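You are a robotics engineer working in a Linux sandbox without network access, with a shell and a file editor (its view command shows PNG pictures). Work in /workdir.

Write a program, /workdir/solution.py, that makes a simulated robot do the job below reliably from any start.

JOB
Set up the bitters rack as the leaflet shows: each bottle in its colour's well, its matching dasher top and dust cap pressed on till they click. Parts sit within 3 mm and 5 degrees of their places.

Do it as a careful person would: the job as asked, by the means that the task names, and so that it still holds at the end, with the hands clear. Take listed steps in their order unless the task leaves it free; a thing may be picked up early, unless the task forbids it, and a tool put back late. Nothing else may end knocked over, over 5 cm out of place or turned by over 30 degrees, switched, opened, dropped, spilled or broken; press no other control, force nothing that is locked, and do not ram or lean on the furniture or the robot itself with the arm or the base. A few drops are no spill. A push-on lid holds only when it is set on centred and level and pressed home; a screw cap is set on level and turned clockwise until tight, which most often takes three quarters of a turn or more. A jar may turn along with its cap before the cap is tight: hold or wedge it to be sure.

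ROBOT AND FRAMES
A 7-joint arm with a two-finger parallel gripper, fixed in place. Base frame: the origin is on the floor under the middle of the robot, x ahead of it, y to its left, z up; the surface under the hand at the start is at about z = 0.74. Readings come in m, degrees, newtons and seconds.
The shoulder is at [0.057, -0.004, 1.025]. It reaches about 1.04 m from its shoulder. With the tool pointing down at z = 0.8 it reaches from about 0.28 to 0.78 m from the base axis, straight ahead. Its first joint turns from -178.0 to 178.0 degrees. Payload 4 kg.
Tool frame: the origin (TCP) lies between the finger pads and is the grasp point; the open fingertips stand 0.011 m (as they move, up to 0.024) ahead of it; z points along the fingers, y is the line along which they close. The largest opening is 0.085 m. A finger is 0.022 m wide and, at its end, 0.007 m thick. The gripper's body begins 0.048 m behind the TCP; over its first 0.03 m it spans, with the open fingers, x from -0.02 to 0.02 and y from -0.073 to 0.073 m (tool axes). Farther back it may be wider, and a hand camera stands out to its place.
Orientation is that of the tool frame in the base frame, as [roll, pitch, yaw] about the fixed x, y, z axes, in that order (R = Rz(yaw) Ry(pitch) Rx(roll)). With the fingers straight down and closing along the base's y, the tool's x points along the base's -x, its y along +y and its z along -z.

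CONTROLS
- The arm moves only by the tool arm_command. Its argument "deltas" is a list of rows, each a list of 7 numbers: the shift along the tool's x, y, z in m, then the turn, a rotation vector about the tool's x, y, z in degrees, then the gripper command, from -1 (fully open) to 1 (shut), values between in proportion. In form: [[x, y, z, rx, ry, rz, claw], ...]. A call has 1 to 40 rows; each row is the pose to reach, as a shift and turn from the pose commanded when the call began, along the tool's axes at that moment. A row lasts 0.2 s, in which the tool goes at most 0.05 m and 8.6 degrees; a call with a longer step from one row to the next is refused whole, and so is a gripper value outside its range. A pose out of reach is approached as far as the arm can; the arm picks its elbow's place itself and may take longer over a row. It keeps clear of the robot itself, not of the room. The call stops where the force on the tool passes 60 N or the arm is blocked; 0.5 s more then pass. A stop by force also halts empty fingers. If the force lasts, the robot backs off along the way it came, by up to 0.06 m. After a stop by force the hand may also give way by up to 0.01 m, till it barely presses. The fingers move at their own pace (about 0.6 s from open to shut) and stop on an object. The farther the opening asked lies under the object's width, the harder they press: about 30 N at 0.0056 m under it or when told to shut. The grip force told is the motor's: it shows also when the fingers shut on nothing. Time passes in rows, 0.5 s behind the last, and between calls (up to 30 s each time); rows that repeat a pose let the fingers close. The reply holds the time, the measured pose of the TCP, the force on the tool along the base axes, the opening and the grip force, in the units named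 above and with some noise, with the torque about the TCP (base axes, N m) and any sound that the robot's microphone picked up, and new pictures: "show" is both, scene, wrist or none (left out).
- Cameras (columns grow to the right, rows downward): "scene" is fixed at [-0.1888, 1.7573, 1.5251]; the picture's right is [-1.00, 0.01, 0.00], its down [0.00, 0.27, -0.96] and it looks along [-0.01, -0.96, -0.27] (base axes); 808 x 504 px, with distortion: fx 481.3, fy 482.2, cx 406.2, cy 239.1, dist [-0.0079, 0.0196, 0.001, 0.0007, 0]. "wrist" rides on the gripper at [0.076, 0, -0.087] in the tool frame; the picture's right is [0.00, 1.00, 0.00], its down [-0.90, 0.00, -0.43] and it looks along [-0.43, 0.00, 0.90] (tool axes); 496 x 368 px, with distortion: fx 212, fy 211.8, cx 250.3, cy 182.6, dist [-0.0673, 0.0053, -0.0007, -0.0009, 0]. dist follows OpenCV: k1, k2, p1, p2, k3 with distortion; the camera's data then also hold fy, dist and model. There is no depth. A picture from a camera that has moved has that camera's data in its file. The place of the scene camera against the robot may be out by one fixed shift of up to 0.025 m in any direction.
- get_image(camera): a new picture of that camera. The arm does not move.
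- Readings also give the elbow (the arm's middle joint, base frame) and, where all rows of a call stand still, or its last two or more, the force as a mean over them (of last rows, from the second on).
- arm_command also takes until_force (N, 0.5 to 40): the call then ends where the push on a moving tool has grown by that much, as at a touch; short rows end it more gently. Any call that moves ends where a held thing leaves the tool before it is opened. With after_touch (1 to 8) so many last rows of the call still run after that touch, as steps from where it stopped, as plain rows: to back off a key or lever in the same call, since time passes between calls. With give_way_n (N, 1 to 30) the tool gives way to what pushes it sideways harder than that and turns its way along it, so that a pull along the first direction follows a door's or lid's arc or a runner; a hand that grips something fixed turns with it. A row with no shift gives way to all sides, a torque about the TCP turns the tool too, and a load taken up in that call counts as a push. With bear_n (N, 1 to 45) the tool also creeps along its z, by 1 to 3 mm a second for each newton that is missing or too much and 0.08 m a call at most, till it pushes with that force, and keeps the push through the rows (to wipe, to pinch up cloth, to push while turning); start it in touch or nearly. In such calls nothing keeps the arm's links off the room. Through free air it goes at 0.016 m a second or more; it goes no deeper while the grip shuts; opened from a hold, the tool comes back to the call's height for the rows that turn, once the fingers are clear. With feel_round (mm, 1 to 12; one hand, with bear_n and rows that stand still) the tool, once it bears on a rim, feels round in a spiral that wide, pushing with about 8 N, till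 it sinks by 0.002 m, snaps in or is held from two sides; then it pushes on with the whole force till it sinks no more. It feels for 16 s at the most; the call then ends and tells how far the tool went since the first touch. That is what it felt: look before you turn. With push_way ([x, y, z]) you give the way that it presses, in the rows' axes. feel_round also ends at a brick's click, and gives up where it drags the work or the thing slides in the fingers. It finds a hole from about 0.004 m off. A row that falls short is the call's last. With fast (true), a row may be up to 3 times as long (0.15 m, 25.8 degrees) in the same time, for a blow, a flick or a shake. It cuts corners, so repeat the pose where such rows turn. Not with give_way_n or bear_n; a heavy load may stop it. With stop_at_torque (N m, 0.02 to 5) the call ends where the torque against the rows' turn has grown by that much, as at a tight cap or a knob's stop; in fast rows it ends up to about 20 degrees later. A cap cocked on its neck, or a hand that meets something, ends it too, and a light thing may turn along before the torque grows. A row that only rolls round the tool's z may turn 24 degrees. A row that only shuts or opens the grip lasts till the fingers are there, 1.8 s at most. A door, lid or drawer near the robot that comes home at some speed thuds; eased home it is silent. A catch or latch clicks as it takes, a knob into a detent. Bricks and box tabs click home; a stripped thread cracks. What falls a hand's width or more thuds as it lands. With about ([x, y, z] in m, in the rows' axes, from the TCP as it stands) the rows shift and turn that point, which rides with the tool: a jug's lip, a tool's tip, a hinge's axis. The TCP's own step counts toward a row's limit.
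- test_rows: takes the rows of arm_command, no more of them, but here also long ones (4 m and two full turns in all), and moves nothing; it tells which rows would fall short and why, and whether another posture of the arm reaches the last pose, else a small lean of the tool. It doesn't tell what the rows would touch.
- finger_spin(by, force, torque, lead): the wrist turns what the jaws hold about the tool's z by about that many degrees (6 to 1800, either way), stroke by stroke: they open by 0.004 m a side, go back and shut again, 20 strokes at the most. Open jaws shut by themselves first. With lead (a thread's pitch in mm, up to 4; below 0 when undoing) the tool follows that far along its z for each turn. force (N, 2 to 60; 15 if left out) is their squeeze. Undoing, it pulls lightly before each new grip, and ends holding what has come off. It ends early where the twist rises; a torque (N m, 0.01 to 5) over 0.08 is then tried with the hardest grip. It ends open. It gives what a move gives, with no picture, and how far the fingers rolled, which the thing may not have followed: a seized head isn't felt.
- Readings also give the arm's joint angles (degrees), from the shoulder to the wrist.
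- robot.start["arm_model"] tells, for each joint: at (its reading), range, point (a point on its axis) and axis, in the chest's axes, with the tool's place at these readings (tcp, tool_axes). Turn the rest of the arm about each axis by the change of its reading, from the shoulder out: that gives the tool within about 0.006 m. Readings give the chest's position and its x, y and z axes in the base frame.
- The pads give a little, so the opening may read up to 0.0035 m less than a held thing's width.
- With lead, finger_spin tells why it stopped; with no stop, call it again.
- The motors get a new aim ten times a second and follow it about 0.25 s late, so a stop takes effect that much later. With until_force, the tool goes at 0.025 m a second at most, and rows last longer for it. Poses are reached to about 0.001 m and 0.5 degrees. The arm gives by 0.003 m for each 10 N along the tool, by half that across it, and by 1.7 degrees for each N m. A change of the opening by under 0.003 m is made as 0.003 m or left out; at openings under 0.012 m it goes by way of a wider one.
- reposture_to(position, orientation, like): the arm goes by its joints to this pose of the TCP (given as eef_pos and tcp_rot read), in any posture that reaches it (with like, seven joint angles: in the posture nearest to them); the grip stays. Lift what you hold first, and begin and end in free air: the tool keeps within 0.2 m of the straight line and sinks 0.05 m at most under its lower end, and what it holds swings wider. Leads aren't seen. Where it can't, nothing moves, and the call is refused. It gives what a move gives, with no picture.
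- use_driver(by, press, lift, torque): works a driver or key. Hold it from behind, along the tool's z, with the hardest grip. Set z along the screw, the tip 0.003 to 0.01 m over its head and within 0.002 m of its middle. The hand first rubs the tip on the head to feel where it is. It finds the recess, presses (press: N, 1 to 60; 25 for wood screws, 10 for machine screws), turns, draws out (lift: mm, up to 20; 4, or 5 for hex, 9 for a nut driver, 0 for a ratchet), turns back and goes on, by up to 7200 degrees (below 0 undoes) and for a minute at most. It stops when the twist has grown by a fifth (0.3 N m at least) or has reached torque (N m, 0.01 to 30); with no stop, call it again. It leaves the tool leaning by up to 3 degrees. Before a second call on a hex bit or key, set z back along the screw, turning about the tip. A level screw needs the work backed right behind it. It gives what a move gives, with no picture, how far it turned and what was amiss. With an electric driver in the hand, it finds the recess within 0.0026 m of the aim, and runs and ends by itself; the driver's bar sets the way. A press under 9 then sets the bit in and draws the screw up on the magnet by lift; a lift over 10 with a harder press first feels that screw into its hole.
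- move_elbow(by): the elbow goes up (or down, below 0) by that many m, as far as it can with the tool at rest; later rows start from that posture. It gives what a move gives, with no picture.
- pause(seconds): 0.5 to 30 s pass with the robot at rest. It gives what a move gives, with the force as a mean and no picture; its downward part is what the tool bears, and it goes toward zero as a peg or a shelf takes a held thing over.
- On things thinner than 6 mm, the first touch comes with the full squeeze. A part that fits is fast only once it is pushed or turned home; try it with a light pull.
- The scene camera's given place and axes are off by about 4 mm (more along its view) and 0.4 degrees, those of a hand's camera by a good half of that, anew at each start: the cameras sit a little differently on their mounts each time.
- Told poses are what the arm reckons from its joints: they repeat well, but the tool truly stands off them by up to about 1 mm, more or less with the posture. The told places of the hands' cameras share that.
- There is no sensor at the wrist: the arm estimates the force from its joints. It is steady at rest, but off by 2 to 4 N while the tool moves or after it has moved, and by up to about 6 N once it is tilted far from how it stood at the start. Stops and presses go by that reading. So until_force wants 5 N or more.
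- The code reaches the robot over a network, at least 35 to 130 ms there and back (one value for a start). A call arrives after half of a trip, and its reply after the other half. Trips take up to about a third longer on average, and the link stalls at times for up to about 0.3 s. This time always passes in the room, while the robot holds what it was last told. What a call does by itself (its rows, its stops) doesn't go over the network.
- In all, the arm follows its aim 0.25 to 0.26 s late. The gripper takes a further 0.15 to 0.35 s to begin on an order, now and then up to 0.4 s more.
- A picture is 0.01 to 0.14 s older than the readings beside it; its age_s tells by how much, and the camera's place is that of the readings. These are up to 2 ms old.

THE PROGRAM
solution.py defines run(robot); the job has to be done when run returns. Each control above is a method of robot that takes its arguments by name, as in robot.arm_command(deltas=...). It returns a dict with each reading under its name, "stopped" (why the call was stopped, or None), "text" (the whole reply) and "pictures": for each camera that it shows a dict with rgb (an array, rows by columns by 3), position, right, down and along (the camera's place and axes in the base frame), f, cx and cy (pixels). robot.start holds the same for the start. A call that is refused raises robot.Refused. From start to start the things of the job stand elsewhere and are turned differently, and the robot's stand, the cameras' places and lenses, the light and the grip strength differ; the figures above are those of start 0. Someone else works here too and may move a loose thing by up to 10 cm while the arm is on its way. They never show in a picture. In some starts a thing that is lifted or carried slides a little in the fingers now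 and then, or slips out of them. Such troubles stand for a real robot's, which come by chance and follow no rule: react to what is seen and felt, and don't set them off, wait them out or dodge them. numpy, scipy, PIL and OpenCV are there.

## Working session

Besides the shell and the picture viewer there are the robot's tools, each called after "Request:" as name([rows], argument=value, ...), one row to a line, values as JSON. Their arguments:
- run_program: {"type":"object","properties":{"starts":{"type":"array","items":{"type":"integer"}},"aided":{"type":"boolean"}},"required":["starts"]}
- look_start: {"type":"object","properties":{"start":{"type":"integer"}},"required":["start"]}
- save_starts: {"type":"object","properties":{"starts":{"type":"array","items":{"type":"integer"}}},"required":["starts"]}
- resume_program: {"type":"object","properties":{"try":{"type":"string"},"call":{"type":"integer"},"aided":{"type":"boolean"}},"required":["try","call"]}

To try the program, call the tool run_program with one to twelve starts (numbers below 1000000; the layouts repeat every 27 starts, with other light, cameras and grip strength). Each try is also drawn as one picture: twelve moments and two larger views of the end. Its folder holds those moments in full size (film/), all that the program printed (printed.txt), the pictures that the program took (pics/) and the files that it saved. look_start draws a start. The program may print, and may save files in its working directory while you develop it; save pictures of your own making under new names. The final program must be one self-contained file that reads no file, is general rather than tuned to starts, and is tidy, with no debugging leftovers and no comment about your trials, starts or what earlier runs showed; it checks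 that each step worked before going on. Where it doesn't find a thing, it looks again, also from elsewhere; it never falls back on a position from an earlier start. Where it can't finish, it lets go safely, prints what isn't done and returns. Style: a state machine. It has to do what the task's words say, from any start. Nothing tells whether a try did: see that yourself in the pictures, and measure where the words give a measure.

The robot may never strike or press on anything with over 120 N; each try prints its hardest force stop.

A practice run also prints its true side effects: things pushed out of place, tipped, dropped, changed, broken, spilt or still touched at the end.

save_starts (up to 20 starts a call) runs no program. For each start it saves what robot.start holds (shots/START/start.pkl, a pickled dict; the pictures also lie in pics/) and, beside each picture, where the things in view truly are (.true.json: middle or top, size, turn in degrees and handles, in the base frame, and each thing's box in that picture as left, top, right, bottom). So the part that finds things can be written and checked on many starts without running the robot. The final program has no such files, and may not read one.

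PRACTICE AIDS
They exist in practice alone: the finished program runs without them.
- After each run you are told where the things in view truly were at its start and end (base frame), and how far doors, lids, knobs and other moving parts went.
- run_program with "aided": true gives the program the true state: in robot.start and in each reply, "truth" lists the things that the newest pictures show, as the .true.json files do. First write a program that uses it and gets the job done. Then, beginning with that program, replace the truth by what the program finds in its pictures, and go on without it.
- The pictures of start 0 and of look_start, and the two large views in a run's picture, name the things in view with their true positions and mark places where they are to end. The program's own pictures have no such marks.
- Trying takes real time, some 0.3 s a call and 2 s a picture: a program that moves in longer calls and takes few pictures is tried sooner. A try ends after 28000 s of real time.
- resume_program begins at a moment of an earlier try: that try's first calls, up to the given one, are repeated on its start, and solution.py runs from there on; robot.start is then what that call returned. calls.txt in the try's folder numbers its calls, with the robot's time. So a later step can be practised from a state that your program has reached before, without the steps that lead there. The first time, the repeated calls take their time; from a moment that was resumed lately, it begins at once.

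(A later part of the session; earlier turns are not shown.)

```bash
cd /workdir; cat src/d_world.py
```

```text
# ---------------------------------------------------------------------------- the table's things

TABLE_Z = 0.74
WELL_FLOOR_Z = 0.75


def box_distance(local, half):
    over = np.abs(local) - half
    return np.linalg.norm(np.maximum(over, 0), axis=-1) + np.minimum(over.max(-1), 0)


class Tray:
    """A box with a row of four round holes. Its frame lies on its top, with x toward its back."""

    def __init__(self, depth, length, height, material, pitch, hole_radius, hole_x):
        self.half = np.array([depth, length, height]) / 2
        self.height, self.material, self.extent = height, material, np.linalg.norm(self.half * [1, 1, 2])
        self.holes = np.array([[hole_x, k * pitch, 0] for k in (-1.5, -0.5, 0.5, 1.5)])
        corners = self.half * [[-1, -1, 0], [-1, 1, 0], [1, 1, 0], [1, -1, 0]]
        sides = [segment(a, b, int(np.linalg.norm(b - a) / 0.008))
                 for a, b in zip(corners, np.roll(corners, -1, 0))]
        self.border, along = joined(sides)
        self.outward = np.cross(UP, along)
        rings = [circle(hole, hole_radius, int(900 * hole_radius) + 6) for hole in self.holes]
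        self.curves = joined(sides + rings)

    def sketch(self, view, p, R, material, hidden=None):
        facing = np.sum(self.outward * ((view.eye - p) @ R - self.border), axis=1) > 0
        beside = self.border + 0.005 * self.outward - np.outer(facing, self.height * UP)
        probes = np.vstack([self.border - 0.005 * self.outward, beside])
        inside = np.arange(len(probes)) < len(beside)
        return sketch(view, p, R, *self.curves, material, probes, inside, hidden)

    def pattern(self, x, y):
        """Where its material and where the table show from above."""
        outside = np.maximum(np.abs(x) - self.half[0], np.abs(y) - self.half[1])
        return outside < 0, (outside > 0) & (outside < 0.025)

    def distance(self, local):
        return box_distance(local + self.half[2] * UP, self.half)


class Leaflet:
    """A board that leans back. Its frame lies in the middle of its lower edge."""
    height, material, extent = 0.0, "white", 0.4
    half = np.array([0.0965, 0.21, 0.1325])
    rise = np.array([0.186, 0, 0.265])

    def __init__(self):
        ends = self.half * [[0, -1, 0], [0, 1, 0]]
        self.curves = joined([segment(*ends, 40)] + [segment(end, end + self.rise, 15) for end in ends])
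        self.probes = np.vstack([segment(*ends, 40)[0] + shift for shift in (0.025 * self.rise, [-0.012, 0, 0])])

    def sketch(self, view, p, R, material, hidden=None):
        return sketch(view, p, R, *self.curves, material, self.probes, np.arange(80) < 40, hidden)

    def pattern(self, x, y):
        along, end = np.abs(y) < self.half[1], np.abs(np.abs(y) - self.half[1] - 0.03) < 0.03
        return along & (x > 0) & (x < 0.04), (along & (x < 0) & (x > -0.03)) | (end & (np.abs(x) < 0.03))

    def distance(self, local):
        face = local @ unit(self.rise[::-1] * [-1, 0, 1]) - 0.004
        return np.maximum(box_distance(local - self.half * [1, 0, 1], self.half), face)


RACK = Tray(0.080, 0.305, 0.040, "brown", pitch=0.074, hole_radius=0.0247, hole_x=0.0)
BLOCK = Tray(0.110, 0.200, 0.022, "white", pitch=0.048, hole_radius=0.0084, hole_x=0.025)
LEAFLET = Leaflet()


class Mosaic:
    """The views laid together on a level plane."""
    cell = 0.005

    def __init__(self, views, z):
        x, y = np.meshgrid(np.arange(-0.4, 1.2, self.cell), np.arange(-1.1, 1.1, self.cell), indexing="ij")
        self.points = np.stack([x, y, np.full_like(x, z)], -1)
        self.views = [(view, view.project(self.points)) for view in views]
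        self.count = sum(sample(view.open, pixels) for view, pixels in self.views) + 1e-3

    def layer(self, material):
        total = sum(sample(view.maps[material] * view.open, pixels) for view, pixels in self.views)
        return np.float32(total / self.count)

    def match(self, model):
        """The pose at which a model's pattern fits best, with its back away from the robot."""
        own, wood = self.layer(model.material), self.layer("wood")
        span = np.arange(-56, 57) * self.cell
        offsets = np.stack(np.meshgrid(span, span, [0], indexing="ij"), -1)[:, :, 0]
        found = []
        for yaw in range(-180, 180, 5):
            local = offsets @ turn(2, yaw)
            inside, around = (np.float32(m / m.sum()) for m in model.pattern(local[..., 0], local[..., 1]))
            score = cv2.filter2D(own - wood, -1, inside) + cv2.filter2D(wood - own, -1, around)
            score[self.points @ heading(yaw) <= 0] = 0
            best = np.unravel_index(score.argmax(), score.shape)
            found.append((score[best], yaw, self.points[best]))
        score, yaw, p = max(found, key=lambda match: match[0])
        return score, p, turn(2, yaw)


def find_fixture(model, views):
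    score, p, R = Mosaic(views, TABLE_Z + model.height).match(model)
    if score < 0.9:
        return None
    return refine(model, views, p, R, level_freedoms(0.008, 2.0), model.material, passes=(1, 0.5, 0.2))


def pad_sketch(views):
    """The edges of the open finger pads, which stand still in all views."""
    blend = copy.copy(views[0])
    blend.edges = np.mean([view.edges for view in views], axis=0)
    x, tip, rear = 0.00975, 0.0088, -0.0262
    curves = []
    for side in (-1, 1):
        face, seam, back = side * (blend.opening / 2 + np.array([-0.0001, 0.0027, 0.0077]))
        curves += [segment([x, face, tip], [x, back, tip], 10), segment([x, face, tip], [-x, face, tip], 12),
                   segment([-x, face, tip], [-x, face, rear], 16), segment([x, seam, tip], [x, seam, rear], 14),
                   segment([x, back, tip], [x, back, rear], 14), segment([x, seam, rear], [x, back, rear], 8)]
    edges, tangents = np.float32(joined(curves))
    return Sketch(blend, edges, tangents, np.full(len(edges), 1 / len(edges)), "wood", edges[:1], np.zeros(1), None)


def calibrate(views, trays):
    """The shift and turn of the camera on its mount at which the pads and the trays fit all views."""
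    scale = np.repeat([0.002, 0.25], 3)
    moves = level_freedoms(0.002, 0.3)
    pads = pad_sketch(views)
    sketches = [[s for s in (model.sketch(view, fit.p, fit.R, model.material) for view in views) if s]
                for model, fit in trays]

    def pad_score(x):
        return pads.terms(np.zeros(3), np.eye(3), mounted(x * scale))[:, 0]

    def score(x):
        at, axes = mounted(x[:, :6] * scale)
        total = 4 * pad_score(x[:, :6]) - 0.004 * np.sum(x[:, :6] ** 2, axis=1)
        for i, (_, fit) in enumerate(trays):
            pose = displaced(fit.p, fit.R, x[:, 6 + 3 * i:9 + 3 * i] @ moves)
            for s in sketches[i]:
                camera = s.view.tool_p + at @ s.view.tool_R.T, s.view.tool_R @ axes
                total += s.seen[0] * s.terms(*pose, camera)[:, 0]
        return total

    shift = climb(lambda x: pad_score(np.c_[x, 0 * x]), np.zeros(3), np.full(3, 1.5), count=3000)
    start = np.r_[shift, np.zeros(3 + 3 * len(trays))]
    spread = np.r_[0.25, 0.25, 0.25, np.ones(len(start) - 3)]
    return climb(score, start, spread, rounds=20, count=240)[:6] * scale


@dataclass(eq=False)
class Part:
    shape: Shape
    colour: str
    base: "Part" = None  # what it belongs on; None for a bottle
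    p: np.ndarray = None  # None while its place is unknown
    R: np.ndarray = None
    trace: np.ndarray = None  # where it was before it went missing
    done: bool = False
    tries: int = 0
    searches: int = 0

    def __str__(self):
        return f"{self.colour} {self.shape.name}"

    @property
    def axis(self):
        return self.R[:, 2]

    @property
    def middle(self):
        return self.p + self.shape.coloured.mean() * self.axis

    def lose(self, trace):
        self.p, self.trace, self.done, self.searches = None, trace, False, 0


SEATS = {TOP: 0.134, CAP: 0.006}  # how far a part's origin lies above its base's
USUAL_SCORE = {BOTTLE: 0.8, TOP: 0.65, CAP: 0.8}


class World:
    """What is known to stand on the table."""

    def __init__(self):
        self.fixtures = {}
        self.wells = {}
        self.table = np.zeros((0, 3))
        self.bare = np.zeros((0, 3))
        self.parts = []
        for colour in COLOURS:
            base = None
            for shape in (BOTTLE, TOP, CAP):
                base = Part(shape, colour, base)
                self.parts.append(base)

    def stack(self, colour):
        return [part for part in self.parts if part.colour == colour]

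    def home(self, part):
        """Where a part's origin belongs."""
        if part.base:
            return part.base.p + SEATS[part.shape] * UP
        rack = self.fixtures[RACK]
        return np.r_[(rack.p + rack.R @ RACK.holes[self.wells[part.colour]])[:2], WELL_FLOOR_Z]

    def is_home(self, part):
        if part.p is None or (part.base and not part.base.done):
            return False
        return np.linalg.norm(part.p - self.home(part)) < 0.005 and angle_between(part.axis, UP) < 6

    def solids(self, without=()):
        fixtures = [(model, fit.p, fit.R) for model, fit in self.fixtures.items() if model not in without]
        return fixtures + [(part.shape, part.p, part.R) for part in self.parts
                           if part.p is not None and part not in without]

    def distance(self, points, without=(), within=0.06):
        """From each point to the nearest thing; the table itself does not count."""
        flat = points.reshape(-1, 3)
        nearest = np.full(len(flat), within)
        for model, p, R in self.solids(without):
            offset = flat - p
            near = np.einsum("ij,ij->i", offset, offset) < (model.extent + within) ** 2
            nearest[near] = np.minimum(nearest[near], model.distance(offset[near] @ R))
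        return nearest.reshape(points.shape[:-1])

    def shade(self, *without):
        """A test of which points other things hide from an eye."""
        def hidden(points, eye):
            steps = np.r_[0.004:0.05:0.006, 0.05:0.2:0.012]
            walk = points[:, None] + steps[:, None] * unit(eye - points)[:, None]
            return (self.distance(walk, without, within=0.005) < 0).any(1)
        return hidden

    def refit(self, model, views):
        old = self.fixtures[model]
        fit = refine(model, views, old.p, old.R, level_freedoms(0.0015, 0.3), model.material,
                     self.shade(model), pull=0.002)
        if fit.edges > 0.15:
            self.fixtures[model] = fit

    def map_table(self, views):
        """Notes where the table lies, and where it is bare for a hand's width all round."""
        mosaic = Mosaic(views, TABLE_Z)
        wood, grid = mosaic.layer("wood"), np.s_[::4, ::4]
        self.table = mosaic.points[grid][cv2.blur(wood, (9, 9))[grid] > 0.5]
        self.bare = mosaic.points[grid][cv2.erode(cv2.blur(wood, (9, 9)), np.ones((23, 23)))[grid] > 0.5]

    def read_labels(self, views):
        """Gives each colour the well that has a label of that colour in front of it."""
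        rack = self.fixtures[RACK]
        patch = np.array([[0, y, z] for y in np.linspace(-0.025, 0.025, 9) for z in (-0.012, -0.02, -0.028)])
        votes = np.zeros((4, 4))
        for side in (-1, 1):
            for i, hole in enumerate(RACK.holes):
                points = (patch + hole + [side * RACK.half[0], 0, 0]) @ rack.R.T + rack.p
                for view in views:
                    facing = max(0, side * unit(view.eye - points[0]) @ rack.R[:, 0])
                    votes[:, i] += [facing * sample(view.maps[colour] * view.open, view.project(points)).mean()
                                    for colour in COLOURS]
        rows, wells = linear_sum_assignment(votes, maximize=True)
        if np.sort(votes[rows, wells])[1] > 0.15:
            self.wells = dict(zip(COLOURS, wells))

    def floor(self, p):
        """The height of the level surface under a point."""
        for tray in (RACK, BLOCK):
            if tray in self.fixtures:
                fit = self.fixtures[tray]
                local = (p - fit.p) @ fit.R
                if tray is RACK and np.hypot(*(local - tray.holes)[:, :2].T).min() < 0.015:
                    return WELL_FLOOR_Z
                if np.all(np.abs(local[:2]) < tray.half[:2]):
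                    return TABLE_Z + tray.height
        return TABLE_Z

    def explains(self, part, eye, ray):
        """Tells whether a patch of the part's colour belongs to some other known thing."""
        walk = eye + np.linspace(0, 1, 150)[:, None] * ray * (TABLE_Z - eye[2]) / ray[2]
        for other in self.stack(part.colour):
            if other is not part and other.p is not None:
                if other.shape.distance((walk - other.p) @ other.R).min() < 0.002:
                    return True
        leaflet = self.fixtures.get(LEAFLET)
        return leaflet is not None and LEAFLET.distance((walk - leaflet.p) @ leaflet.R).min() < 0

    @staticmethod
    def shown(part, points, view):
        """How much of a part's colour a view shows where it would be, were its middle at these points."""
        near = 0.9 * part.shape.girth * unit((view.eye - points) * [1, 1, 0])
        probes = np.stack([points, points + near, points + near - 0.3 * np.ptp(part.shape.coloured) * UP])
        return sample(view.maps[part.colour] * view.open, view.project(probes)).max(0)

    def places(self, part, views):
        """Points over the table at which the views agree on the part's colour, the likeliest first."""
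        shape, found = part.shape, []
        full = 2 * shape.girth * max(np.ptp(shape.coloured), 1.6 * shape.girth)
        levels = (TABLE_Z, WELL_FLOOR_Z, TABLE_Z + BLOCK.height, TABLE_Z + RACK.height)
        for view in views:
            for ray, area in view.spots(part.colour):
                if ray[2] > -0.2 or self.explains(part, view.eye, ray):
                    continue
                for level, (_, height) in itertools.product(levels, shape.rests[:2]):
                    depth = (level + height - view.eye[2]) / ray[2]
                    point = view.eye + depth * ray
                    if (0.06 < area * depth ** 2 / np.linalg.norm(ray) / full < 1.8 and self.floor(point) == level
                            and np.any(np.linalg.norm(self.table - point, axis=1) < 0.12)
                            and (shape is BOTTLE or self.distance(point, [part]) > 0.003)):
                        found.append(point)
        if not found:
            return []
        points, hidden = np.array(found), self.shade(part)
        seen = np.array([view.sees(points) & ~hidden(points, view.eye) for view in views])
        shown = np.array([self.shown(part, points, view) for view in views])
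        agreement = (shown * seen).sum(0) / (seen.sum(0) + 0.5)
        chosen = []
        for i in np.argsort(-agreement):
            if agreement[i] > max(0.2, 0.4 * agreement.max()):
                if all(np.linalg.norm(points[i] - p) > 1.5 * shape.girth for p in chosen):
                    chosen.append(points[i])
        return chosen[:4]

    def polish(self, part, views, p, R, shift=0.002):
        """Fits a resting part from a pose that is nearly right."""
        moves = level_freedoms(shift, None if R[2, 2] > 0.99 else 3)
        return refine(part.shape, views, p, R, moves, part.colour, self.shade(part))

    def fit_at(self, part, point, views):
        """The resting pose near a point that fits the views best."""
        def quality(view):
            return (0.1 + self.shown(part, point[None], view)[0]) / np.linalg.norm(view.eye - point)

        shape, views, fits = part.shape, sorted(views, key=quality, reverse=True)[:3], []
        for rise, height in shape.rests:
            middle = np.r_[point[:2], self.floor(point) + height]
            for yaw in [0] if rise == 90 else range(0, 360, 20):
                R = turn(2, yaw) @ turn(1, 90 - rise)
                fits.append(refine(shape, views[:2], middle - shape.coloured.mean() * R[:, 2], R,
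                                   level_freedoms(0.3 * shape.girth, None if rise == 90 else 7), part.colour,
                                   pivot=middle, passes=(1.0,), rounds=6 if rise == 90 else 3))
            if rise == 90 and fits[0].score > 0.72:
                break
        fits.sort(key=lambda fit: -fit.score)
        return max((self.polish(part, views, fit.p, fit.R) for fit in fits[:4]), key=lambda fit: fit.score)

    def find(self, views):
        """Looks all over the views for the missing parts; of two that claim one place, the likelier gets it."""
        for shapes in ([BOTTLE], [TOP, CAP]):
            claims = []
            for part in self.parts:
                if part.p is None and part.shape in shapes:
                    fits = [self.fit_at(part, point, views) for point in self.places(part, views)]
                    if part.base and part.base.done:
                        fits.append(self.polish(part, views, self.home(part), np.eye(3)))
                    claims += [(fit.score - USUAL_SCORE[part.shape], part, fit) for fit in fits if fit.good]
            for _, part, fit in sorted(claims, key=lambda claim: -claim[0]):
                middle = fit.p + part.shape.coloured.mean() * fit.R[:, 2]
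                if part.p is None and self.distance(middle, [RACK, part.base]) > 0.002:
                    part.p, part.R = fit.p, fit.R

    def observe(self, part, view):
        """Measures a loose part anew, near where it was; tells whether it is still there."""
        fits = [self.polish(part, [view], part.p, part.R)]
        if not self.is_home(part):
            fits.append(self.fit_at(part, part.middle, [view]))
        fit = max(fits, key=lambda fit: fit.score)
        if fit.tracked:
            part.p, part.R = fit.p, fit.R
        return fit.tracked

    def missing_from(self, view):
        """The parts whose places the view shows to be empty."""
        gone = []
        for part in self.parts:
            if part.p is not None and np.linalg.norm(part.middle - view.eye) < 0.45:
                drawn = part.shape.sketch(view, part.p, part.R, part.colour, self.shade(part))
                if (drawn and drawn.seen.min() > 0.6 and drawn.terms(part.p[None], part.R[None])[0, 1] < 0.1
                        and not self.polish(part, [view], part.p, part.R).tracked):
                    gone.append(part)
        return gone
```

```bash
cd /workdir; cat src/e_plan.py
```

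```text
# ---------------------------------------------------------------------------- planning

@dataclass
class Hold:
    """A place at which the fingers can take a part, from all sides."""
    heights: tuple  # the lowest that a finger may go, and the highest that the contact may lie
    width: float
    bite: float  # from the contact to the fingertips
    spare: float  # how much of the bite may be given up to keep the fingertips off the table
    leans: tuple = (0, 130)  # between the fingers and the part's axis
    cost: float = 0.0
    final: bool = True  # whether the part can go home while it is held so


@dataclass
class Handling:
    depth: float  # how far the part goes into its place
    hover: float  # the gap at which the camera sees both the part and its place
    force: float  # the push with which it is put in
    lean: float  # the best angle between the fingers and the part's axis
    ranging: tuple  # by how much a picture overrates its distance in the hand, and the doubt in that
    wobble: float  # the least turn in the hand that a picture tells for sure, in degrees
    trust: float  # the weight of a picture of its place, taken while it hovers
    holds: list
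    crown: float = None  # the height of the face on which it is pressed home
    straddle: float = None  # the opening with which it is pressed


HANDLING = {
    BOTTLE: Handling(0.030, 0.020, 16.0, 0, (-0.0007, 0.0015), 2.0, 1.0, [
        Hold((0.104, 0.122), 0.0236, 0.012, 0.0, (0, 50)),
        Hold((0.068, 0.068), 0.0468, 0.016, 0.008, (60, 120))]),
    TOP: Handling(0.016, 0.040, 7.0, 70, (0.002, 0.004), 3.0, 0.3, [
        Hold((-0.005, 0.007), 0.026, 0.009, 0.004, (50, 130)),
        Hold((-0.007, -0.007), 0.026, 0.008, 0.004, (50, 130), 2.5, False),
        Hold((-0.021, -0.021), 0.015, 0.005, 0.003, (50, 130), 3.0, False),
        Hold((0.021, 0.021), 0.008, 0.007, 0.003, (50, 130), 3.0, False)], crown=0.006, straddle=0.0136),
    CAP: Handling(0.024, 0.025, 7.0, 0, (0.003, 0.004), 4.5, 0.8, [
        Hold((0.009, 0.021), 0.016, 0.008, 0.005)], crown=0.030, straddle=0.0)}
GAPS = ((0.012, 0.0), (0.007, 0.2), (0.004, 0.6), (0.0025, 1.2))  # between a finger and the part, with its cost
STAND_OFF = 0.04  # the last stretch to a part is straight down
YAWS = turn(2, np.arange(0, 360, 15))
SPINS = np.vstack([YAWS, turn(2, [-7, 7, 173, 187])])


@dataclass
class Plan:
    """How a part is to be held, and where and how turned it is to be put down."""
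    part: Part
    hold: Hold
    contact: np.ndarray  # between the pads, in the part's frame
    grip_p: np.ndarray  # the tool's pose in the part's frame
    grip_R: np.ndarray
    cost: float
    opening: float = FULL_OPENING
    release: float = FULL_OPENING
    q: np.ndarray = None
    spot: np.ndarray = None  # a place on the table; None when the part goes home
    goal_R: np.ndarray = None
    source: tuple = None  # the part's pose before it was taken

    def tool_at(self, p, R):
        return p + R @ self.grip_p, R @ self.grip_R

    def part_at(self, tool_p, tool_R):
        R = tool_R @ self.grip_R.T
        return tool_p - R @ self.grip_p, R

    def regrip(self, tool_p, tool_R, p, R):
        self.grip_p, self.grip_R = (tool_p - p) @ R, R.T @ tool_R


def grips(part, makeshift):
    """The ways to hold a part: squarely, or, only to get it out of a corner, askew or by its ends."""
    def all_round(height, frame, hold, cost, shift=0.0):
        p = height * UP - (fingertip_reach(hold.width) - hold.bite) * frame[:, 2] + shift * frame[:, 0]
        if shape.distance(hand_body(hold.width + 0.002)[0] @ frame.T + p).min() < 0:
            return []
        return [Plan(part, hold, height * UP, yaw @ p, yaw @ frame, cost + hold.cost) for yaw in SPINS]

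    shape, handling, found = part.shape, HANDLING[part.shape], []
    for hold, skew in itertools.product(handling.holds, (-18, 18) if makeshift else (0,)):
        if makeshift:
            hold = replace(hold, width=hold.width + 0.006, cost=hold.cost + 2, final=False)
        for lean in range(-130, 131, 10):
            if hold.leans[0] <= abs(lean) <= hold.leans[1]:
                low, high = hold.heights
                corner = hold.bite * max(np.cos(np.radians(lean)), 0) + 0.011 * abs(np.sin(np.radians(lean)))
                cost = abs(abs(lean) - handling.lean) / 30 + max(0, -lean) / 60
                found += all_round(min(low + corner, high), tool_frame(0, lean) @ turn(2, skew), hold, cost)
    if makeshift and shape is not BOTTLE:
        ends = Hold((), shape.high - shape.low + 0.001, 0.9 * shape.girth, 0.5 * shape.girth, cost=4.0, final=False)
        for side, tilt, skew, shift in itertools.product((-90, 90), (-24, 0, 24), (-12, 0, 12), (-0.005, 0, 0.005)):
            frame = turn(0, side) @ turn(1, 90) @ turn(0, tilt) @ turn(2, skew)
            cost = abs(tilt) / 12 + abs(skew) / 20 + 100 * abs(shift)
            found += all_round((shape.low + shape.high) / 2, frame, ends, cost, shift)
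    return found


class Planner:
    """Chooses grips, places and routes that the arm can reach without touching anything."""

    def __init__(self, kin, world):
        self.kin, self.world = kin, world

    def level(self):
        """A height that clears all parts, wherever someone may have moved them."""
        tops = [part.p[2] + part.shape.high for part in self.world.parts if part.p is not None]
        return max([TABLE_Z + BOTTLE.high] + tops) + 0.025

    def above(self, p, R, rise):
        """The tool's place that much higher, drawn toward the shoulder as far as its reach needs."""
        p = p + rise * UP
        wrist = p - self.kin.hand * R[..., 2] - self.kin.shoulder
        span = 0.975 * (self.kin.upper + self.kin.fore)
        excess = np.hypot(wrist[..., 0], wrist[..., 1]) - np.sqrt(np.maximum(span ** 2 - wrist[..., 2] ** 2, 0))
        return p - np.maximum(excess, 0)[..., None] * unit(wrist * [1, 1, 0])

    @staticmethod
    def height(p, R, opening):
        """The highest level surface that the hand clears at each pose."""
        points, room = hand_body(opening)
        return (p[:, 2:] + R[:, 2] @ points.T - room).min(1)

    def hand_room(self, p, R, opening, without=()):
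        points, room = hand_body(opening)
        return (self.world.distance(p[:, None] + points @ transposed(R), without, within=0.03) - room).min(1)

    def arm_room(self, q):
        tcp, R, elbow, wrist = self.kin.forward(q)
        links = np.concatenate([np.linspace(elbow, wrist, 8), np.linspace(wrist, tcp - 0.13 * R[..., 2], 6)])
        return np.minimum(self.world.distance(links, within=0.1), links[..., 2] - TABLE_Z).min(0) - 0.055

    def rate(self, p, R, rise, width, without):
        """For tool poses: the cost of working there and rising from there, the opening, and the joints."""
        column = np.stack([p, p + STAND_OFF * UP, self.above(p, R, max(rise, STAND_OFF))])
        q, slack = self.kin.inverse(column, np.stack([R] * 3))
        floor = self.height(p, R, width) - TABLE_Z
        able = np.flatnonzero((slack.min(0) > 3) & (np.ptp(q, axis=0).max(1) < 70) & (floor > 0.001))
        cost, opening = np.full(len(p), np.inf), np.zeros(len(p))
        if len(able):
            p, R, between = p[able], R[able], column[1:, able].mean(0)
            overhead = np.minimum(self.hand_room(between, R, width + 0.02, without), self.arm_room(q[0, able]))
            strain = ramp(slack.min(0), 15, 3) + 2 * ramp(np.abs(q[..., 5]).min(0), 22, 5)
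            for gap, price in GAPS:
                wide = min(width + 2 * gap, FULL_OPENING)
                room = np.minimum(self.hand_room(p, R, wide, without), overhead)
                trial = np.where(room > 0.0012, price + strain[able] + 2 * ramp(room, 0.012, 0.001), np.inf)
                opening[able] = np.where(trial < cost[able], wide, opening[able])
                cost[able] = np.minimum(trial, cost[able])
        return cost, opening, q[0]

    def own(self, part):
        """The things that the fingers may come close to when they take a part."""
        return [part, part.base] if self.world.is_home(part) else [part]

    def picks(self, part, makeshift=False):
        """The grips with which a part can be taken where it is, the best first."""
        found = []
        rise = self.level() - part.shape.surface(part.p, part.R)[:, 2].min()
        for hold, plans in itertools.groupby(grips(part, makeshift), lambda plan: plan.hold):
            plans = list(plans)
            p, R = map(np.array, zip(*[plan.tool_at(part.p, part.R) for plan in plans]))
            sunk = np.maximum(self.world.floor(part.middle) + 0.0015 - self.height(p, R, hold.width), 0)
            back = sunk / np.maximum(-R[:, 2, 2], 0.1)
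            fit = np.flatnonzero((np.abs(R[:, 2, 1]) < 0.3) & (R[:, 2, 2] < -0.2) & (back <= hold.spare))
            rates = self.rate((p - back[:, None] * R[..., 2])[fit], R[fit], rise, hold.width, self.own(part))
            for i, cost, opening, q in zip(fit, *rates):
                if np.isfinite(cost):
                    plan = plans[i]
                    found.append(replace(plan, grip_p=plan.grip_p - back[i] * plan.grip_R[:, 2],
                                         cost=plan.cost + cost + 200 * back[i], opening=opening, q=q))
        return sorted(found, key=lambda plan: plan.cost)

    def finish(self, plan, goal, frames):
        """Completes a plan with the best of several turns of the part at a goal; None if none will do."""
        part = plan.part
        p, R = plan.tool_at(goal, frames)
        rise = self.level() - part.shape.surface(goal, frames[0])[:, 2].min()
        own = [part] if plan.spot is not None else [part, part.base]
        cost, opening, q = self.rate(p, R, rise, plan.hold.width, own)
        cost += np.abs(q - plan.q).max(1) / 150
        best = cost.argmin()
        if np.isfinite(cost[best]):
            return replace(plan, cost=plan.cost + cost[best], goal_R=frames[best], release=opening[best])
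        return None

    def homeward(self, plan, upright=np.eye(3)):
        if not plan.hold.final:
            return None
        return self.finish(replace(plan, spot=None), self.world.home(plan.part), YAWS @ upright)

    def aside(self, plan, resting):
        """Completes a plan with a free spot on the table, where the part lies as it does in `resting`."""
        bare, shape = self.world.bare, plan.part.shape
        free = self.world.distance(bare + 0.013 * UP, [plan.part], within=0.11)
        awkward = np.abs(np.linalg.norm(bare - self.kin.shoulder * [1, 1, 0] - TABLE_Z * UP, axis=1) - 0.47)
        price = 4 * awkward - 10 * free + 0.5 * np.linalg.norm(bare - self.kin.forward(plan.q)[0], axis=1)
        for spot in bare[np.argsort(price)[:30:4]]:
            spot = spot - shape.surface(np.zeros(3), resting)[:, 2].min() * UP
            done = self.finish(replace(plan, spot=spot), spot, YAWS @ resting)
            if done:
                return done
        return None

    def plan_home(self, picks):
        """The best way from where a part is straight to its home."""
        best, hopeless = None, set()
        for plan in picks:
            if best and plan.cost > best.cost - 0.3:
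                break
            lean = (plan.hold.width, *plan.grip_R[2].round(3))
            if lean not in hopeless:
                done = self.homeward(plan)
                if done is None:
                    hopeless.add(lean)
                elif best is None or done.cost < best.cost:
                    best = done
        return best

    def plan_aside(self, part):
        """The best way to a spot from which the part is easy to take."""
        picks = self.picks(part)
        if not picks or picks[0].cost > 5:
            picks = sorted(picks + self.picks(part, makeshift=True), key=lambda plan: plan.cost)
        plans = (self.aside(plan, part.R) for plan in picks[:6])
        return next((plan for plan in plans if plan), None)

    def plan(self, part):
        direct = self.plan_home(self.picks(part))
        detour = None if direct and direct.cost < 4 else self.plan_aside(part)
        if detour:
            detour.cost += 3
        return min((plan for plan in (direct, detour) if plan), key=lambda plan: plan.cost, default=None)

    def hemmed_in(self, part):
        """Tells whether a top will be out of the fingers' reach once the bottles stand in the rack."""
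        rack = self.world.fixtures[RACK]
        if RACK.distance((part.p - rack.p) @ rack.R) > 0.08:
            return False
        later = copy.copy(self.world)
        later.parts = [replace(other, p=later.home(other), R=np.eye(3)) if other.shape is BOTTLE else other
                       for other in later.parts]
        picks = Planner(self.kin, later).picks(part)
        return not picks or picks[0].cost > 4

    def next_move(self, due):
        """The best plan for one of the parts that are due, or for one that has to go aside first."""
        loose = [part for part in self.world.parts
                 if part.p is not None and not part.done and part not in due and part.tries < 2]
        if due[0].shape is BOTTLE:
            for part in loose:
                if self.hemmed_in(part) and (plan := self.plan_aside(part)):
                    return plan
        plans = [plan for part in due if (plan := self.plan(part))]
        if plans:
            return min(plans, key=lambda plan: plan.cost + plan.part.tries)
        for part in loose:
            if any(np.linalg.norm(part.p - other.p) < 0.1 for other in due):
                if plan := self.plan_aside(part):
                    return plan
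        return None

    def still_free(self, plan, p, R):
        """Tells whether a grasp that was planned at a pose holds for the part's newest pose."""
        now_p, now_R = plan.tool_at(plan.part.p, plan.part.R)
        if np.linalg.norm(now_p - p) > 0.012 or np.linalg.norm(rotation_vector(R.T @ now_R)) > 12:
            return False
        return self.hand_room(now_p[None], now_R[None], plan.opening, self.own(plan.part))[0] > 0

    def route(self, start, end, load):
        """Joint angles on the way between two postures, over the parts and clear of the leaflet."""
        routes = []
        for lift, bend in ((0, 0), (0, -8), (-10, 5), (0, -16), (-20, 15), (-10, -12), (-30, 25), (0, -30)):
            via = (start + end) / 2
            via += [0, lift, 0, bend, 0, -(lift + bend) * np.cos(np.radians(via[4])), 0]
            via = np.clip(via, self.kin.low + 2, self.kin.high - 2)
            path = np.vstack([np.linspace(start, via, 12, endpoint=False), np.linspace(via, end, 13)])
            p, R = self.kin.forward(path)[:2]
            low = lowest_point(p, R, load)
            sag = low.min() - min(self.level(), low[0], low[-1]) + 0.008
            room = min(self.world.distance(p[:, None] + load @ transposed(R)).min(), self.arm_room(path).min())
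            routes.append((min(sag, room - 0.012, 0), path))
            if routes[-1][0] == 0:
                break
        return max(routes, key=lambda route: route[0])[1]

    def stretch(self, path):
        """How many steps of a joint path lie in line for the joints, and nearly so for the tool."""
        for steps in range(len(path) - 1, 1, -1):
            q = path[:steps + 1]
            p = self.kin.forward(q)[0]
            bow = np.linalg.norm(p - np.linspace(p[0], p[-1], len(p)), axis=1).max()
            kink = np.abs(q - np.linspace(q[0], q[-1], len(q))).max()
            if bow < 0.16 and kink < 1 and p[:, 2].min() > min(p[0, 2], p[-1, 2]) - 0.035:
                return steps
        return 1
```

```bash
cd /workdir; cat src/f_job.py
```

```text
# ---------------------------------------------------------------------------- the job

MOST_TRIES = 8
MOST_SEARCHES = 2
MOST_REFUSALS = 3
TOUCH = 7.0  # newtons
PUSHES = (24.0, 38.0)
PROBES = np.vstack([np.zeros(3), 0.002 * heading([0, 180, 60, 240, 120, 300])])  # round a home, if the rim is met


class State(Enum):
    SURVEY = auto()
    CHOOSE = auto()
    SEARCH = auto()
    APPROACH = auto()
    GRASP = auto()
    CARRY = auto()
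    ALIGN = auto()
    INSERT = auto()
    RELEASE = auto()
    PRESS = auto()
    VERIFY = auto()
    SET_DOWN = auto()
    RECOVER = auto()
    INSPECT = auto()
    FINISH = auto()
    DONE = auto()


class Job:
    """The state machine. Each state is a method of the same name that returns the next state."""

    def __init__(self, robot):
        self.arm, self.world = Arm(robot), World()
        self.planner = Planner(self.arm.kin, self.world)
        self.cast = self.correction = self.plan = None
        self.refusals = self.inspections = 0

    def run(self):
        state = State.SURVEY
        while state is not State.DONE:
            state = self.step(state)

    def step(self, state):
        try:
            return getattr(self, state.name.lower())()
        except Slip:
            self.arm.holding = False
            return State.RECOVER
        except self.arm.robot.Refused as refusal:
            print(f"The robot refused an order: {refusal}")
            self.refusals += 1
            if self.refusals > MOST_REFUSALS:
                return State.DONE if state is State.FINISH else State.FINISH
            return State.SET_DOWN if self.arm.holding else State.CHOOSE if self.world.wells else State.SURVEY

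    # ------------------------------------------------------------------------ looking and moving

    def shoot(self):
        arm = self.arm
        arm.stay(show="wrist")
        return arm.reply["pictures"]["wrist"], arm.p, arm.R, arm.width

    def look(self):
        view = View(self.shoot(), self.cast, self.correction)
        if self.arm.holding:
            view.cover(self.plan.part.shape.surface(*self.held_pose()))
        return view

    def vantage(self, azimuth, radius):
        """A tool pose for looking down at the table; close to the robot the camera looks back a little."""
        foot = self.arm.kin.shoulder * [1, 1, 0]
        lean = np.interp(radius, [0.36, 0.56], [12, 30])
        return foot + radius * heading(azimuth) + (TABLE_Z + 0.29) * UP, tool_frame(azimuth, lean)

    def azimuth(self, p):
        return bearing(p - self.arm.kin.shoulder)

    def sweep(self, azimuths, radius):
        """Takes pictures along an arc round the shoulder, from its nearer end on."""
        azimuths = sorted(azimuths, reverse=bool(self.azimuth(self.arm.p) > np.mean(azimuths)))
        self.travel(*self.vantage(azimuths[0], radius))
        shots = []
        for azimuth in azimuths:
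            self.arm.line(*self.vantage(azimuth, radius))
            shots.append(self.shoot())
        return shots

    def held_pose(self):
        return self.plan.part_at(self.arm.p, self.arm.R)

    def load(self):
        """Points on the hand and on what it holds, in the tool frame."""
        points = hand_body(self.plan.hold.width if self.arm.holding else self.arm.opening)[0]
        if self.arm.holding:
            points = np.vstack([points, self.plan.part.shape.surface(*self.plan.part_at(np.zeros(3), np.eye(3)))])
        return points

    def gripping(self):
        hold = self.plan.hold
        return (hold.width - 0.0045 if hold.final else 0.004) < self.arm.width < hold.width + 0.0045

    def aloft(self, p, R):
        """The place above a tool pose at which the hand and its load clear all parts."""
        return self.planner.above(p, R, max(self.planner.level() - lowest_point(p, R, self.load()), 0))

    def rise(self):
        arm = self.arm
        high = self.aloft(arm.p, arm.R)
        if high[2] - arm.p[2] > STAND_OFF and np.hypot(*(high - arm.p)[:2]) > 0.003:
            arm.line(arm.p + STAND_OFF * UP, pace=0.02, rest=0)
        if high[2] - arm.p[2] > 0.003:
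            arm.line(high, pace=0.025)

    def travel(self, p, R):
        """Goes through the free air over the parts to a place above a pose; tells whether it got there."""
        arm = self.arm
        self.rise()
        p = self.aloft(p, R)
        q = arm.kin.inverse(p, R)[0]
        path = self.planner.route(arm.q, q, self.load()) if np.abs(q - arm.q).max() > 25 else []
        while len(path) > 1:
            most = self.planner.stretch(path)
            choices = np.unique(np.clip([most + 3, most, 2 * most // 3, most // 3], 1, len(path) - 1))
            steps = next((n for n in sorted(choices, key=lambda n: (n > most, -n)) if arm.swing(path[n])), None)
            if steps is None:
                steps = 1
                arm.line(*arm.kin.forward(path[1])[:2])
            path = path[steps:]
        arm.line(p, R, pace=0.03)
        return np.linalg.norm(arm.p - p) < 0.01

    def lower(self, p, R=None, force=TOUCH):
        """Goes to a pose slowly, until something is touched; returns how far above it the tool is."""
        self.arm.line(p, R, pace=0.005, until_force=force)
        return self.arm.p[2] - p[2]

    def let_go(self, opening):
        self.arm.holding = False
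        self.arm.grip(opening)

    def notice(self, view):
        """Gives up the places of parts that the view shows to be gone; tells whether there were any."""
        gone = self.world.missing_from(view)
        for part in gone:
            self.lose(part, part.p)
        return bool(gone)

    def lose(self, part, trace):
        """Marks a part as missing, with all that sat on it."""
        for other in self.world.parts:
            if other.base is part and other.done:
                self.lose(other, trace)
        part.lose(trace)

    # ------------------------------------------------------------------------ finding things

    def survey(self):
        """Finds the rack, the other fixtures and the parts, and how the camera sits on the hand."""
        world = self.world
        self.arm.grip(FULL_OPENING)
        shots, self.correction, covered = [], np.zeros(6), []
        for azimuths in (range(-66, 45, 22), (66, 88, 110), (-88, -110, -132)):
            shots += self.sweep(azimuths, 0.56)
            covered += azimuths
            self.cast = colour_cast([shot[0] for shot in shots])
            rack = find_fixture(RACK, [View(shot, self.cast, self.correction) for shot in shots])
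            if rack:
                break
        else:
            return State.FINISH
        around = self.azimuth(rack.p) + np.array([-44, -22, 0, 22, 44])
        beyond = [azimuth for azimuth in around if not min(covered) - 12 < azimuth < max(covered) + 12]
        shots += self.sweep(beyond, 0.56) if beyond else []
        shots += self.sweep(around, 0.37)
        views = [View(shot, self.cast, self.correction) for shot in shots]
        world.fixtures = {model: fit for model in (RACK, BLOCK, LEAFLET) if (fit := find_fixture(model, views))}
        world.fixtures.setdefault(RACK, rack)
        trays = [(model, fit) for model, fit in world.fixtures.items() if model is not LEAFLET]
        self.correction = calibrate(views, trays)
        for view in views:
            view.mount(self.correction)
        for model in world.fixtures:
            world.refit(model, views)
        world.map_table(views)
        world.read_labels(views)
        if not world.wells:
            world.read_labels([View(shot, self.cast, self.correction) for shot in self.sweep(around, 0.46)])
        world.find(views)
        return State.CHOOSE if world.wells else State.FINISH

    def search(self):
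        """Looks for a missing part: from where the hand is, round its last place, then all over."""
        world, part = self.world, self.sought()
        part.searches += 1
        self.rise()
        self.arm.grip(FULL_OPENING)
        centre = self.azimuth(world.fixtures[RACK].p)
        arcs = [(centre + np.arange(-55, 56, 22), radius) for radius in (0.48, 0.64, 0.37)]
        if part.trace is not None:
            radius = np.clip(np.hypot(*(part.trace - self.arm.kin.shoulder)[:2]) - 0.06, 0.4, 0.66)
            arcs.insert(0, (self.azimuth(part.trace) + np.array([-12, 12]), radius))
        views = [self.look()]
        while True:
            for view in views:
                self.notice(view)
            world.find(views)
            if part.p is not None or not arcs:
                return State.CHOOSE
            views = [View(shot, self.cast, self.correction) for shot in self.sweep(*arcs.pop(0))]

    def due(self):
        """The parts of the leaflet's first step that is not finished and not given up."""
        for shape in (BOTTLE, TOP, CAP):
            parts = [part for part in self.world.parts if part.shape is shape and not part.done
                     and (part.base is None or part.base.done) and part.tries < MOST_TRIES
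                     and (part.p is not None or part.searches < MOST_SEARCHES)]
            if parts:
                return parts
        return []

    def sought(self):
        """A missing part that is to be looked for now."""
        fresh = [part for part in self.world.parts if part.p is None and part.searches == 0]
        due = self.due()
        return next(iter(fresh or (due if all(part.p is None for part in due) else [])), None)

    def choose(self):
        """Picks the next move: a part to its home, or a part out of the way."""
        if self.sought():
            return State.SEARCH
        due = [part for part in self.due() if part.p is not None]
        if not due:
            return State.INSPECT
        self.plan = self.planner.next_move(due)
        if self.plan is None:
            for part in due:
                part.tries = MOST_TRIES
            return State.CHOOSE
        self.plan.part.tries += 1
        self.arm.clicked = False
        return State.APPROACH

    # ------------------------------------------------------------------------ taking a part

    def approach(self):
        """Goes over the part in two steps, and measures it after each."""
        arm, plan, part = self.arm, self.plan, self.plan.part
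        self.rise()
        arm.grip(plan.opening)
        if not self.travel(*plan.tool_at(part.p, part.R)):
            return State.CHOOSE
        for near in (False, True):
            p, R = plan.tool_at(part.p, part.R)
            if near:
                arm.line(p + STAND_OFF * UP, R, pace=0.025)
            view = self.look()
            if not self.world.observe(part, view):
                self.lose(part, part.p)
            if self.notice(view) or part.p is None or not self.planner.still_free(plan, p, R):
                return State.CHOOSE
        if self.world.is_home(part) and plan.spot is None:
            return State.PRESS if part.base else State.VERIFY
        return State.GRASP

    def grasp(self):
        """Goes down round the part and shuts the fingers."""
        arm, plan, part = self.arm, self.plan, self.plan.part
        p, R = plan.tool_at(part.p, part.R)
        arm.line(p + 0.75 * STAND_OFF * UP, R, pace=0.02, rest=0)
        if self.lower(p, R) > 0.004:
            return State.RECOVER
        if arm.stopped:
            arm.line(arm.p + 0.001 * UP)
        arm.grip(0.0)
        if not self.gripping():
            return State.RECOVER
        off = (part.p + part.R @ plan.contact - arm.p) @ arm.R[:, 1]
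        plan.regrip(arm.p, arm.R, part.p - off * arm.R[:, 1], part.R)
        arm.holding, plan.source, part.p = True, (part.p, part.R), None
        return State.CARRY

    def recover(self):
        """After a failed grasp or a slip: opens the hand and has the part looked for."""
        self.let_go(self.plan.opening)
        self.lose(self.plan.part, self.arm.p)
        self.arm.pause(1.5)
        return State.CHOOSE

    # ------------------------------------------------------------------------ putting it in

    def hover(self):
        """Where the held part's origin waits over its home."""
        handling = HANDLING[self.plan.part.shape]
        return self.world.home(self.plan.part) + (handling.depth + handling.hover) * UP

    def carry(self):
        plan = self.plan
        there = self.travel(*plan.tool_at(self.hover() if plan.spot is None else plan.spot, plan.goal_R))
        return State.ALIGN if there and plan.spot is None else State.SET_DOWN

    def measure_grip(self, view):
        """Finds how the part lies between the fingers; tells whether it could.

        A picture tells little about the distance along its line of sight. So the fit is weighed
        against what the grasp told, and against the ways in which the part can have slid down.
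        """
        arm, plan, part = self.arm, self.plan, self.plan.part
        p, R = self.held_pose()
        contact, (x, y, z) = p + R @ plan.contact, arm.R.T
        fits = []
        for slip in (1, 4):
            moves = freedoms([0.0015 * slip * x, 0.0004 * y, 0.0015 * slip * z],
                             [2.0 * slip * y, 0.5 * np.cross(y, R[:, 2])])
            fits.append(refine(part.shape, [view], p, R, moves, part.colour, pivot=contact,
                               pull=0.004, passes=(1.0, 0.6, 0.2)))
        fit = fits[1] if fits[1].score > fits[0].score + 0.04 else fits[0]
        if not fit.tracked:
            return False
        sight, (bias, doubt) = unit(contact - view.eye), HANDLING[part.shape].ranging
        moved = fit.p + fit.R @ plan.contact - contact - bias * sight
        slide = max(np.linalg.norm(np.cross(moved, sight)), abs(moved @ sight) - 2 * doubt)
        ways = np.array([UP, R @ plan.source[1].T @ UP])
        prior = 0.0005 ** 2 * np.eye(3) + slide ** 2 * ways.T @ ways
        noise = 0.0005 ** 2 * np.eye(3) + doubt ** 2 * np.outer(sight, sight)
        contact = contact + prior @ np.linalg.solve(prior + noise, moved)
        if angle_between(fit.R[:, 2], R[:, 2]) > HANDLING[part.shape].wobble:
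            R = fit.R
        plan.regrip(arm.p, arm.R, contact - R @ plan.contact, R)
        return True

    def measure_home(self, view):
        """Measures the well or the part that the held one goes onto; tells whether it is there."""
        part = self.plan.part
        view.cover(part.shape.surface(*self.held_pose()))
        if part.base is None:
            self.world.refit(RACK, [view])
            return True
        base = part.base
        fit = refine(base.shape, [view], base.p, np.eye(3), level_freedoms(0.001), base.colour,
                     self.world.shade(base), pull=0.01)
        if fit.edges > 0.25:
            base.p = base.p + HANDLING[part.shape].trust * (fit.p - base.p)
        return fit.edges > 0.25

    def align(self):
        """Brings the part upright over its home, by what the camera shows of both."""
        arm, plan = self.arm, self.plan
        for _ in range(3):
            arm.line(*plan.tool_at(self.hover(), plan.goal_R), pace=0.02)
            view = View(self.shoot(), self.cast, self.correction)
            if not self.gripping() or not self.measure_grip(view):
                return State.SET_DOWN
            if not self.measure_home(view):
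                self.lose(plan.part.base, plan.part.base.p)
                return State.SET_DOWN
            p, R = self.held_pose()
            plan.goal_R = frame_along(UP, R[:, 0])
            if angle_between(R[:, 2], UP) > 8:
                self.plan = self.planner.homeward(replace(plan, q=arm.q), plan.goal_R) or plan
                return State.SET_DOWN if self.plan is plan else State.CARRY
            if np.linalg.norm(p - self.hover()) < 0.004 and angle_between(R[:, 2], UP) < 4:
                break
        return State.INSERT

    def insert(self):
        """Lowers the part into its home until it rests; where it lands on the rim, tries close by."""
        arm, plan, handling = self.arm, self.plan, HANDLING[self.plan.part.shape]
        home, ahead = self.world.home(plan.part), turn(2, bearing(arm.R @ -CAMERA_AT))
        for probe in PROBES:
            p, R = plan.tool_at(home + ahead @ probe, plan.goal_R)
            arm.line(p + (handling.depth + 0.008) * UP, R, pace=0.015)
            short = self.lower(p - 0.008 * UP, R, handling.force) - 0.008
            if short < 0.4 * handling.depth:
                return State.RELEASE
            arm.line(arm.p + max(handling.depth + 0.008 - short, 0.004) * UP, pace=0.01, rest=0)
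        return State.SET_DOWN

    def release(self):
        part = self.plan.part
        self.let_go(self.plan.release)
        part.p, part.R = self.world.home(part), np.eye(3)
        return State.PRESS if part.base else State.VERIFY

    def press(self):
        """Presses a top or a cap down with the fingertips, till it clicks or bears a firm push."""
        arm, part = self.arm, self.plan.part
        handling, down = HANDLING[part.shape], -UP @ arm.R
        tip = fingertip_reach(handling.straddle)
        touch = [0.01 * down[0], 0, tip] if down[2] > 0.75 else [0.011 * np.sign(down[0]), 0, tip - 0.003]
        p = self.world.home(part) + handling.crown * UP - arm.R @ touch
        arm.line(p + 0.012 * UP, pace=0.012)
        arm.grip(handling.straddle)
        for force in PUSHES:
            short = self.lower(p - 0.04 * UP, force=force) - 0.04
            if arm.clicked:
                break
        arm.line(p + 0.012 * UP, pace=0.012)
        arm.grip(self.plan.release)
        if arm.clicked or abs(short) < 0.003:
            return State.VERIFY
        self.lose(part, part.p)
        return State.CHOOSE

    def verify(self):
        """Checks by a picture that the part sits in its home."""
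        part = self.plan.part
        self.arm.line(self.plan.tool_at(part.p, self.plan.goal_R)[0] + STAND_OFF * UP, pace=0.015)
        fit = self.world.polish(part, [self.look()], part.p, part.R, shift=0.001)
        part.p = fit.p
        part.done = fit.edges > 0.25 and self.world.is_home(part)
        if not part.done:
            self.lose(part, part.p)
        return State.CHOOSE

    def set_down(self):
        """Puts the held part on a free spot of the table, or else back, to be taken anew."""
        arm, part = self.arm, self.plan.part
        if self.plan.spot is None:
            p, R = self.plan.source
            self.plan = (self.planner.aside(replace(self.plan, q=arm.q), R)
                         or replace(self.plan, spot=p, goal_R=R, release=self.plan.opening))
        p, R = self.plan.tool_at(self.plan.spot, self.plan.goal_R)
        if self.travel(p, R):
            arm.line(p + 0.035 * UP, R, pace=0.025)
            self.lower(p - 0.01 * UP, R)
        middle = self.plan.spot + part.shape.coloured.mean() * self.plan.goal_R[:, 2]
        self.let_go(self.plan.release)
        arm.line(arm.p + STAND_OFF * UP, pace=0.015)
        fit = self.world.fit_at(part, middle, [self.look()])
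        if fit.tracked:
            part.p, part.R = fit.p, fit.R
        else:
            self.lose(part, middle)
        return State.CHOOSE

    # ------------------------------------------------------------------------ the end

    def inspect(self):
        """Looks the rack over from the front, and goes back to work if something is amiss."""
        rack = self.world.fixtures[RACK]
        self.inspections += 1
        radius = max(np.hypot(*(rack.p - self.arm.kin.shoulder)[:2]) - 0.12, 0.4)
        shots = self.sweep(self.azimuth(rack.p) + np.array([-8, 8]), radius)
        amiss = [self.notice(View(shot, self.cast, self.correction)) for shot in shots]
        return State.CHOOSE if any(amiss) and self.inspections < 3 else State.FINISH

    def finish(self):
        """Leaves the hand empty and clear, and tells what is not done."""
        left = [str(part) for part in self.world.parts if not part.done]
        print("Not done: " + ", ".join(left) if left else "The rack is set up.")
        if self.arm.holding:
            self.lower(self.arm.p - (lowest_point(self.arm.p, self.arm.R, self.load()) - TABLE_Z) * UP)
            self.let_go(self.plan.opening)
        self.rise()
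        return State.DONE


def run(robot):
    Job(robot).run()
```

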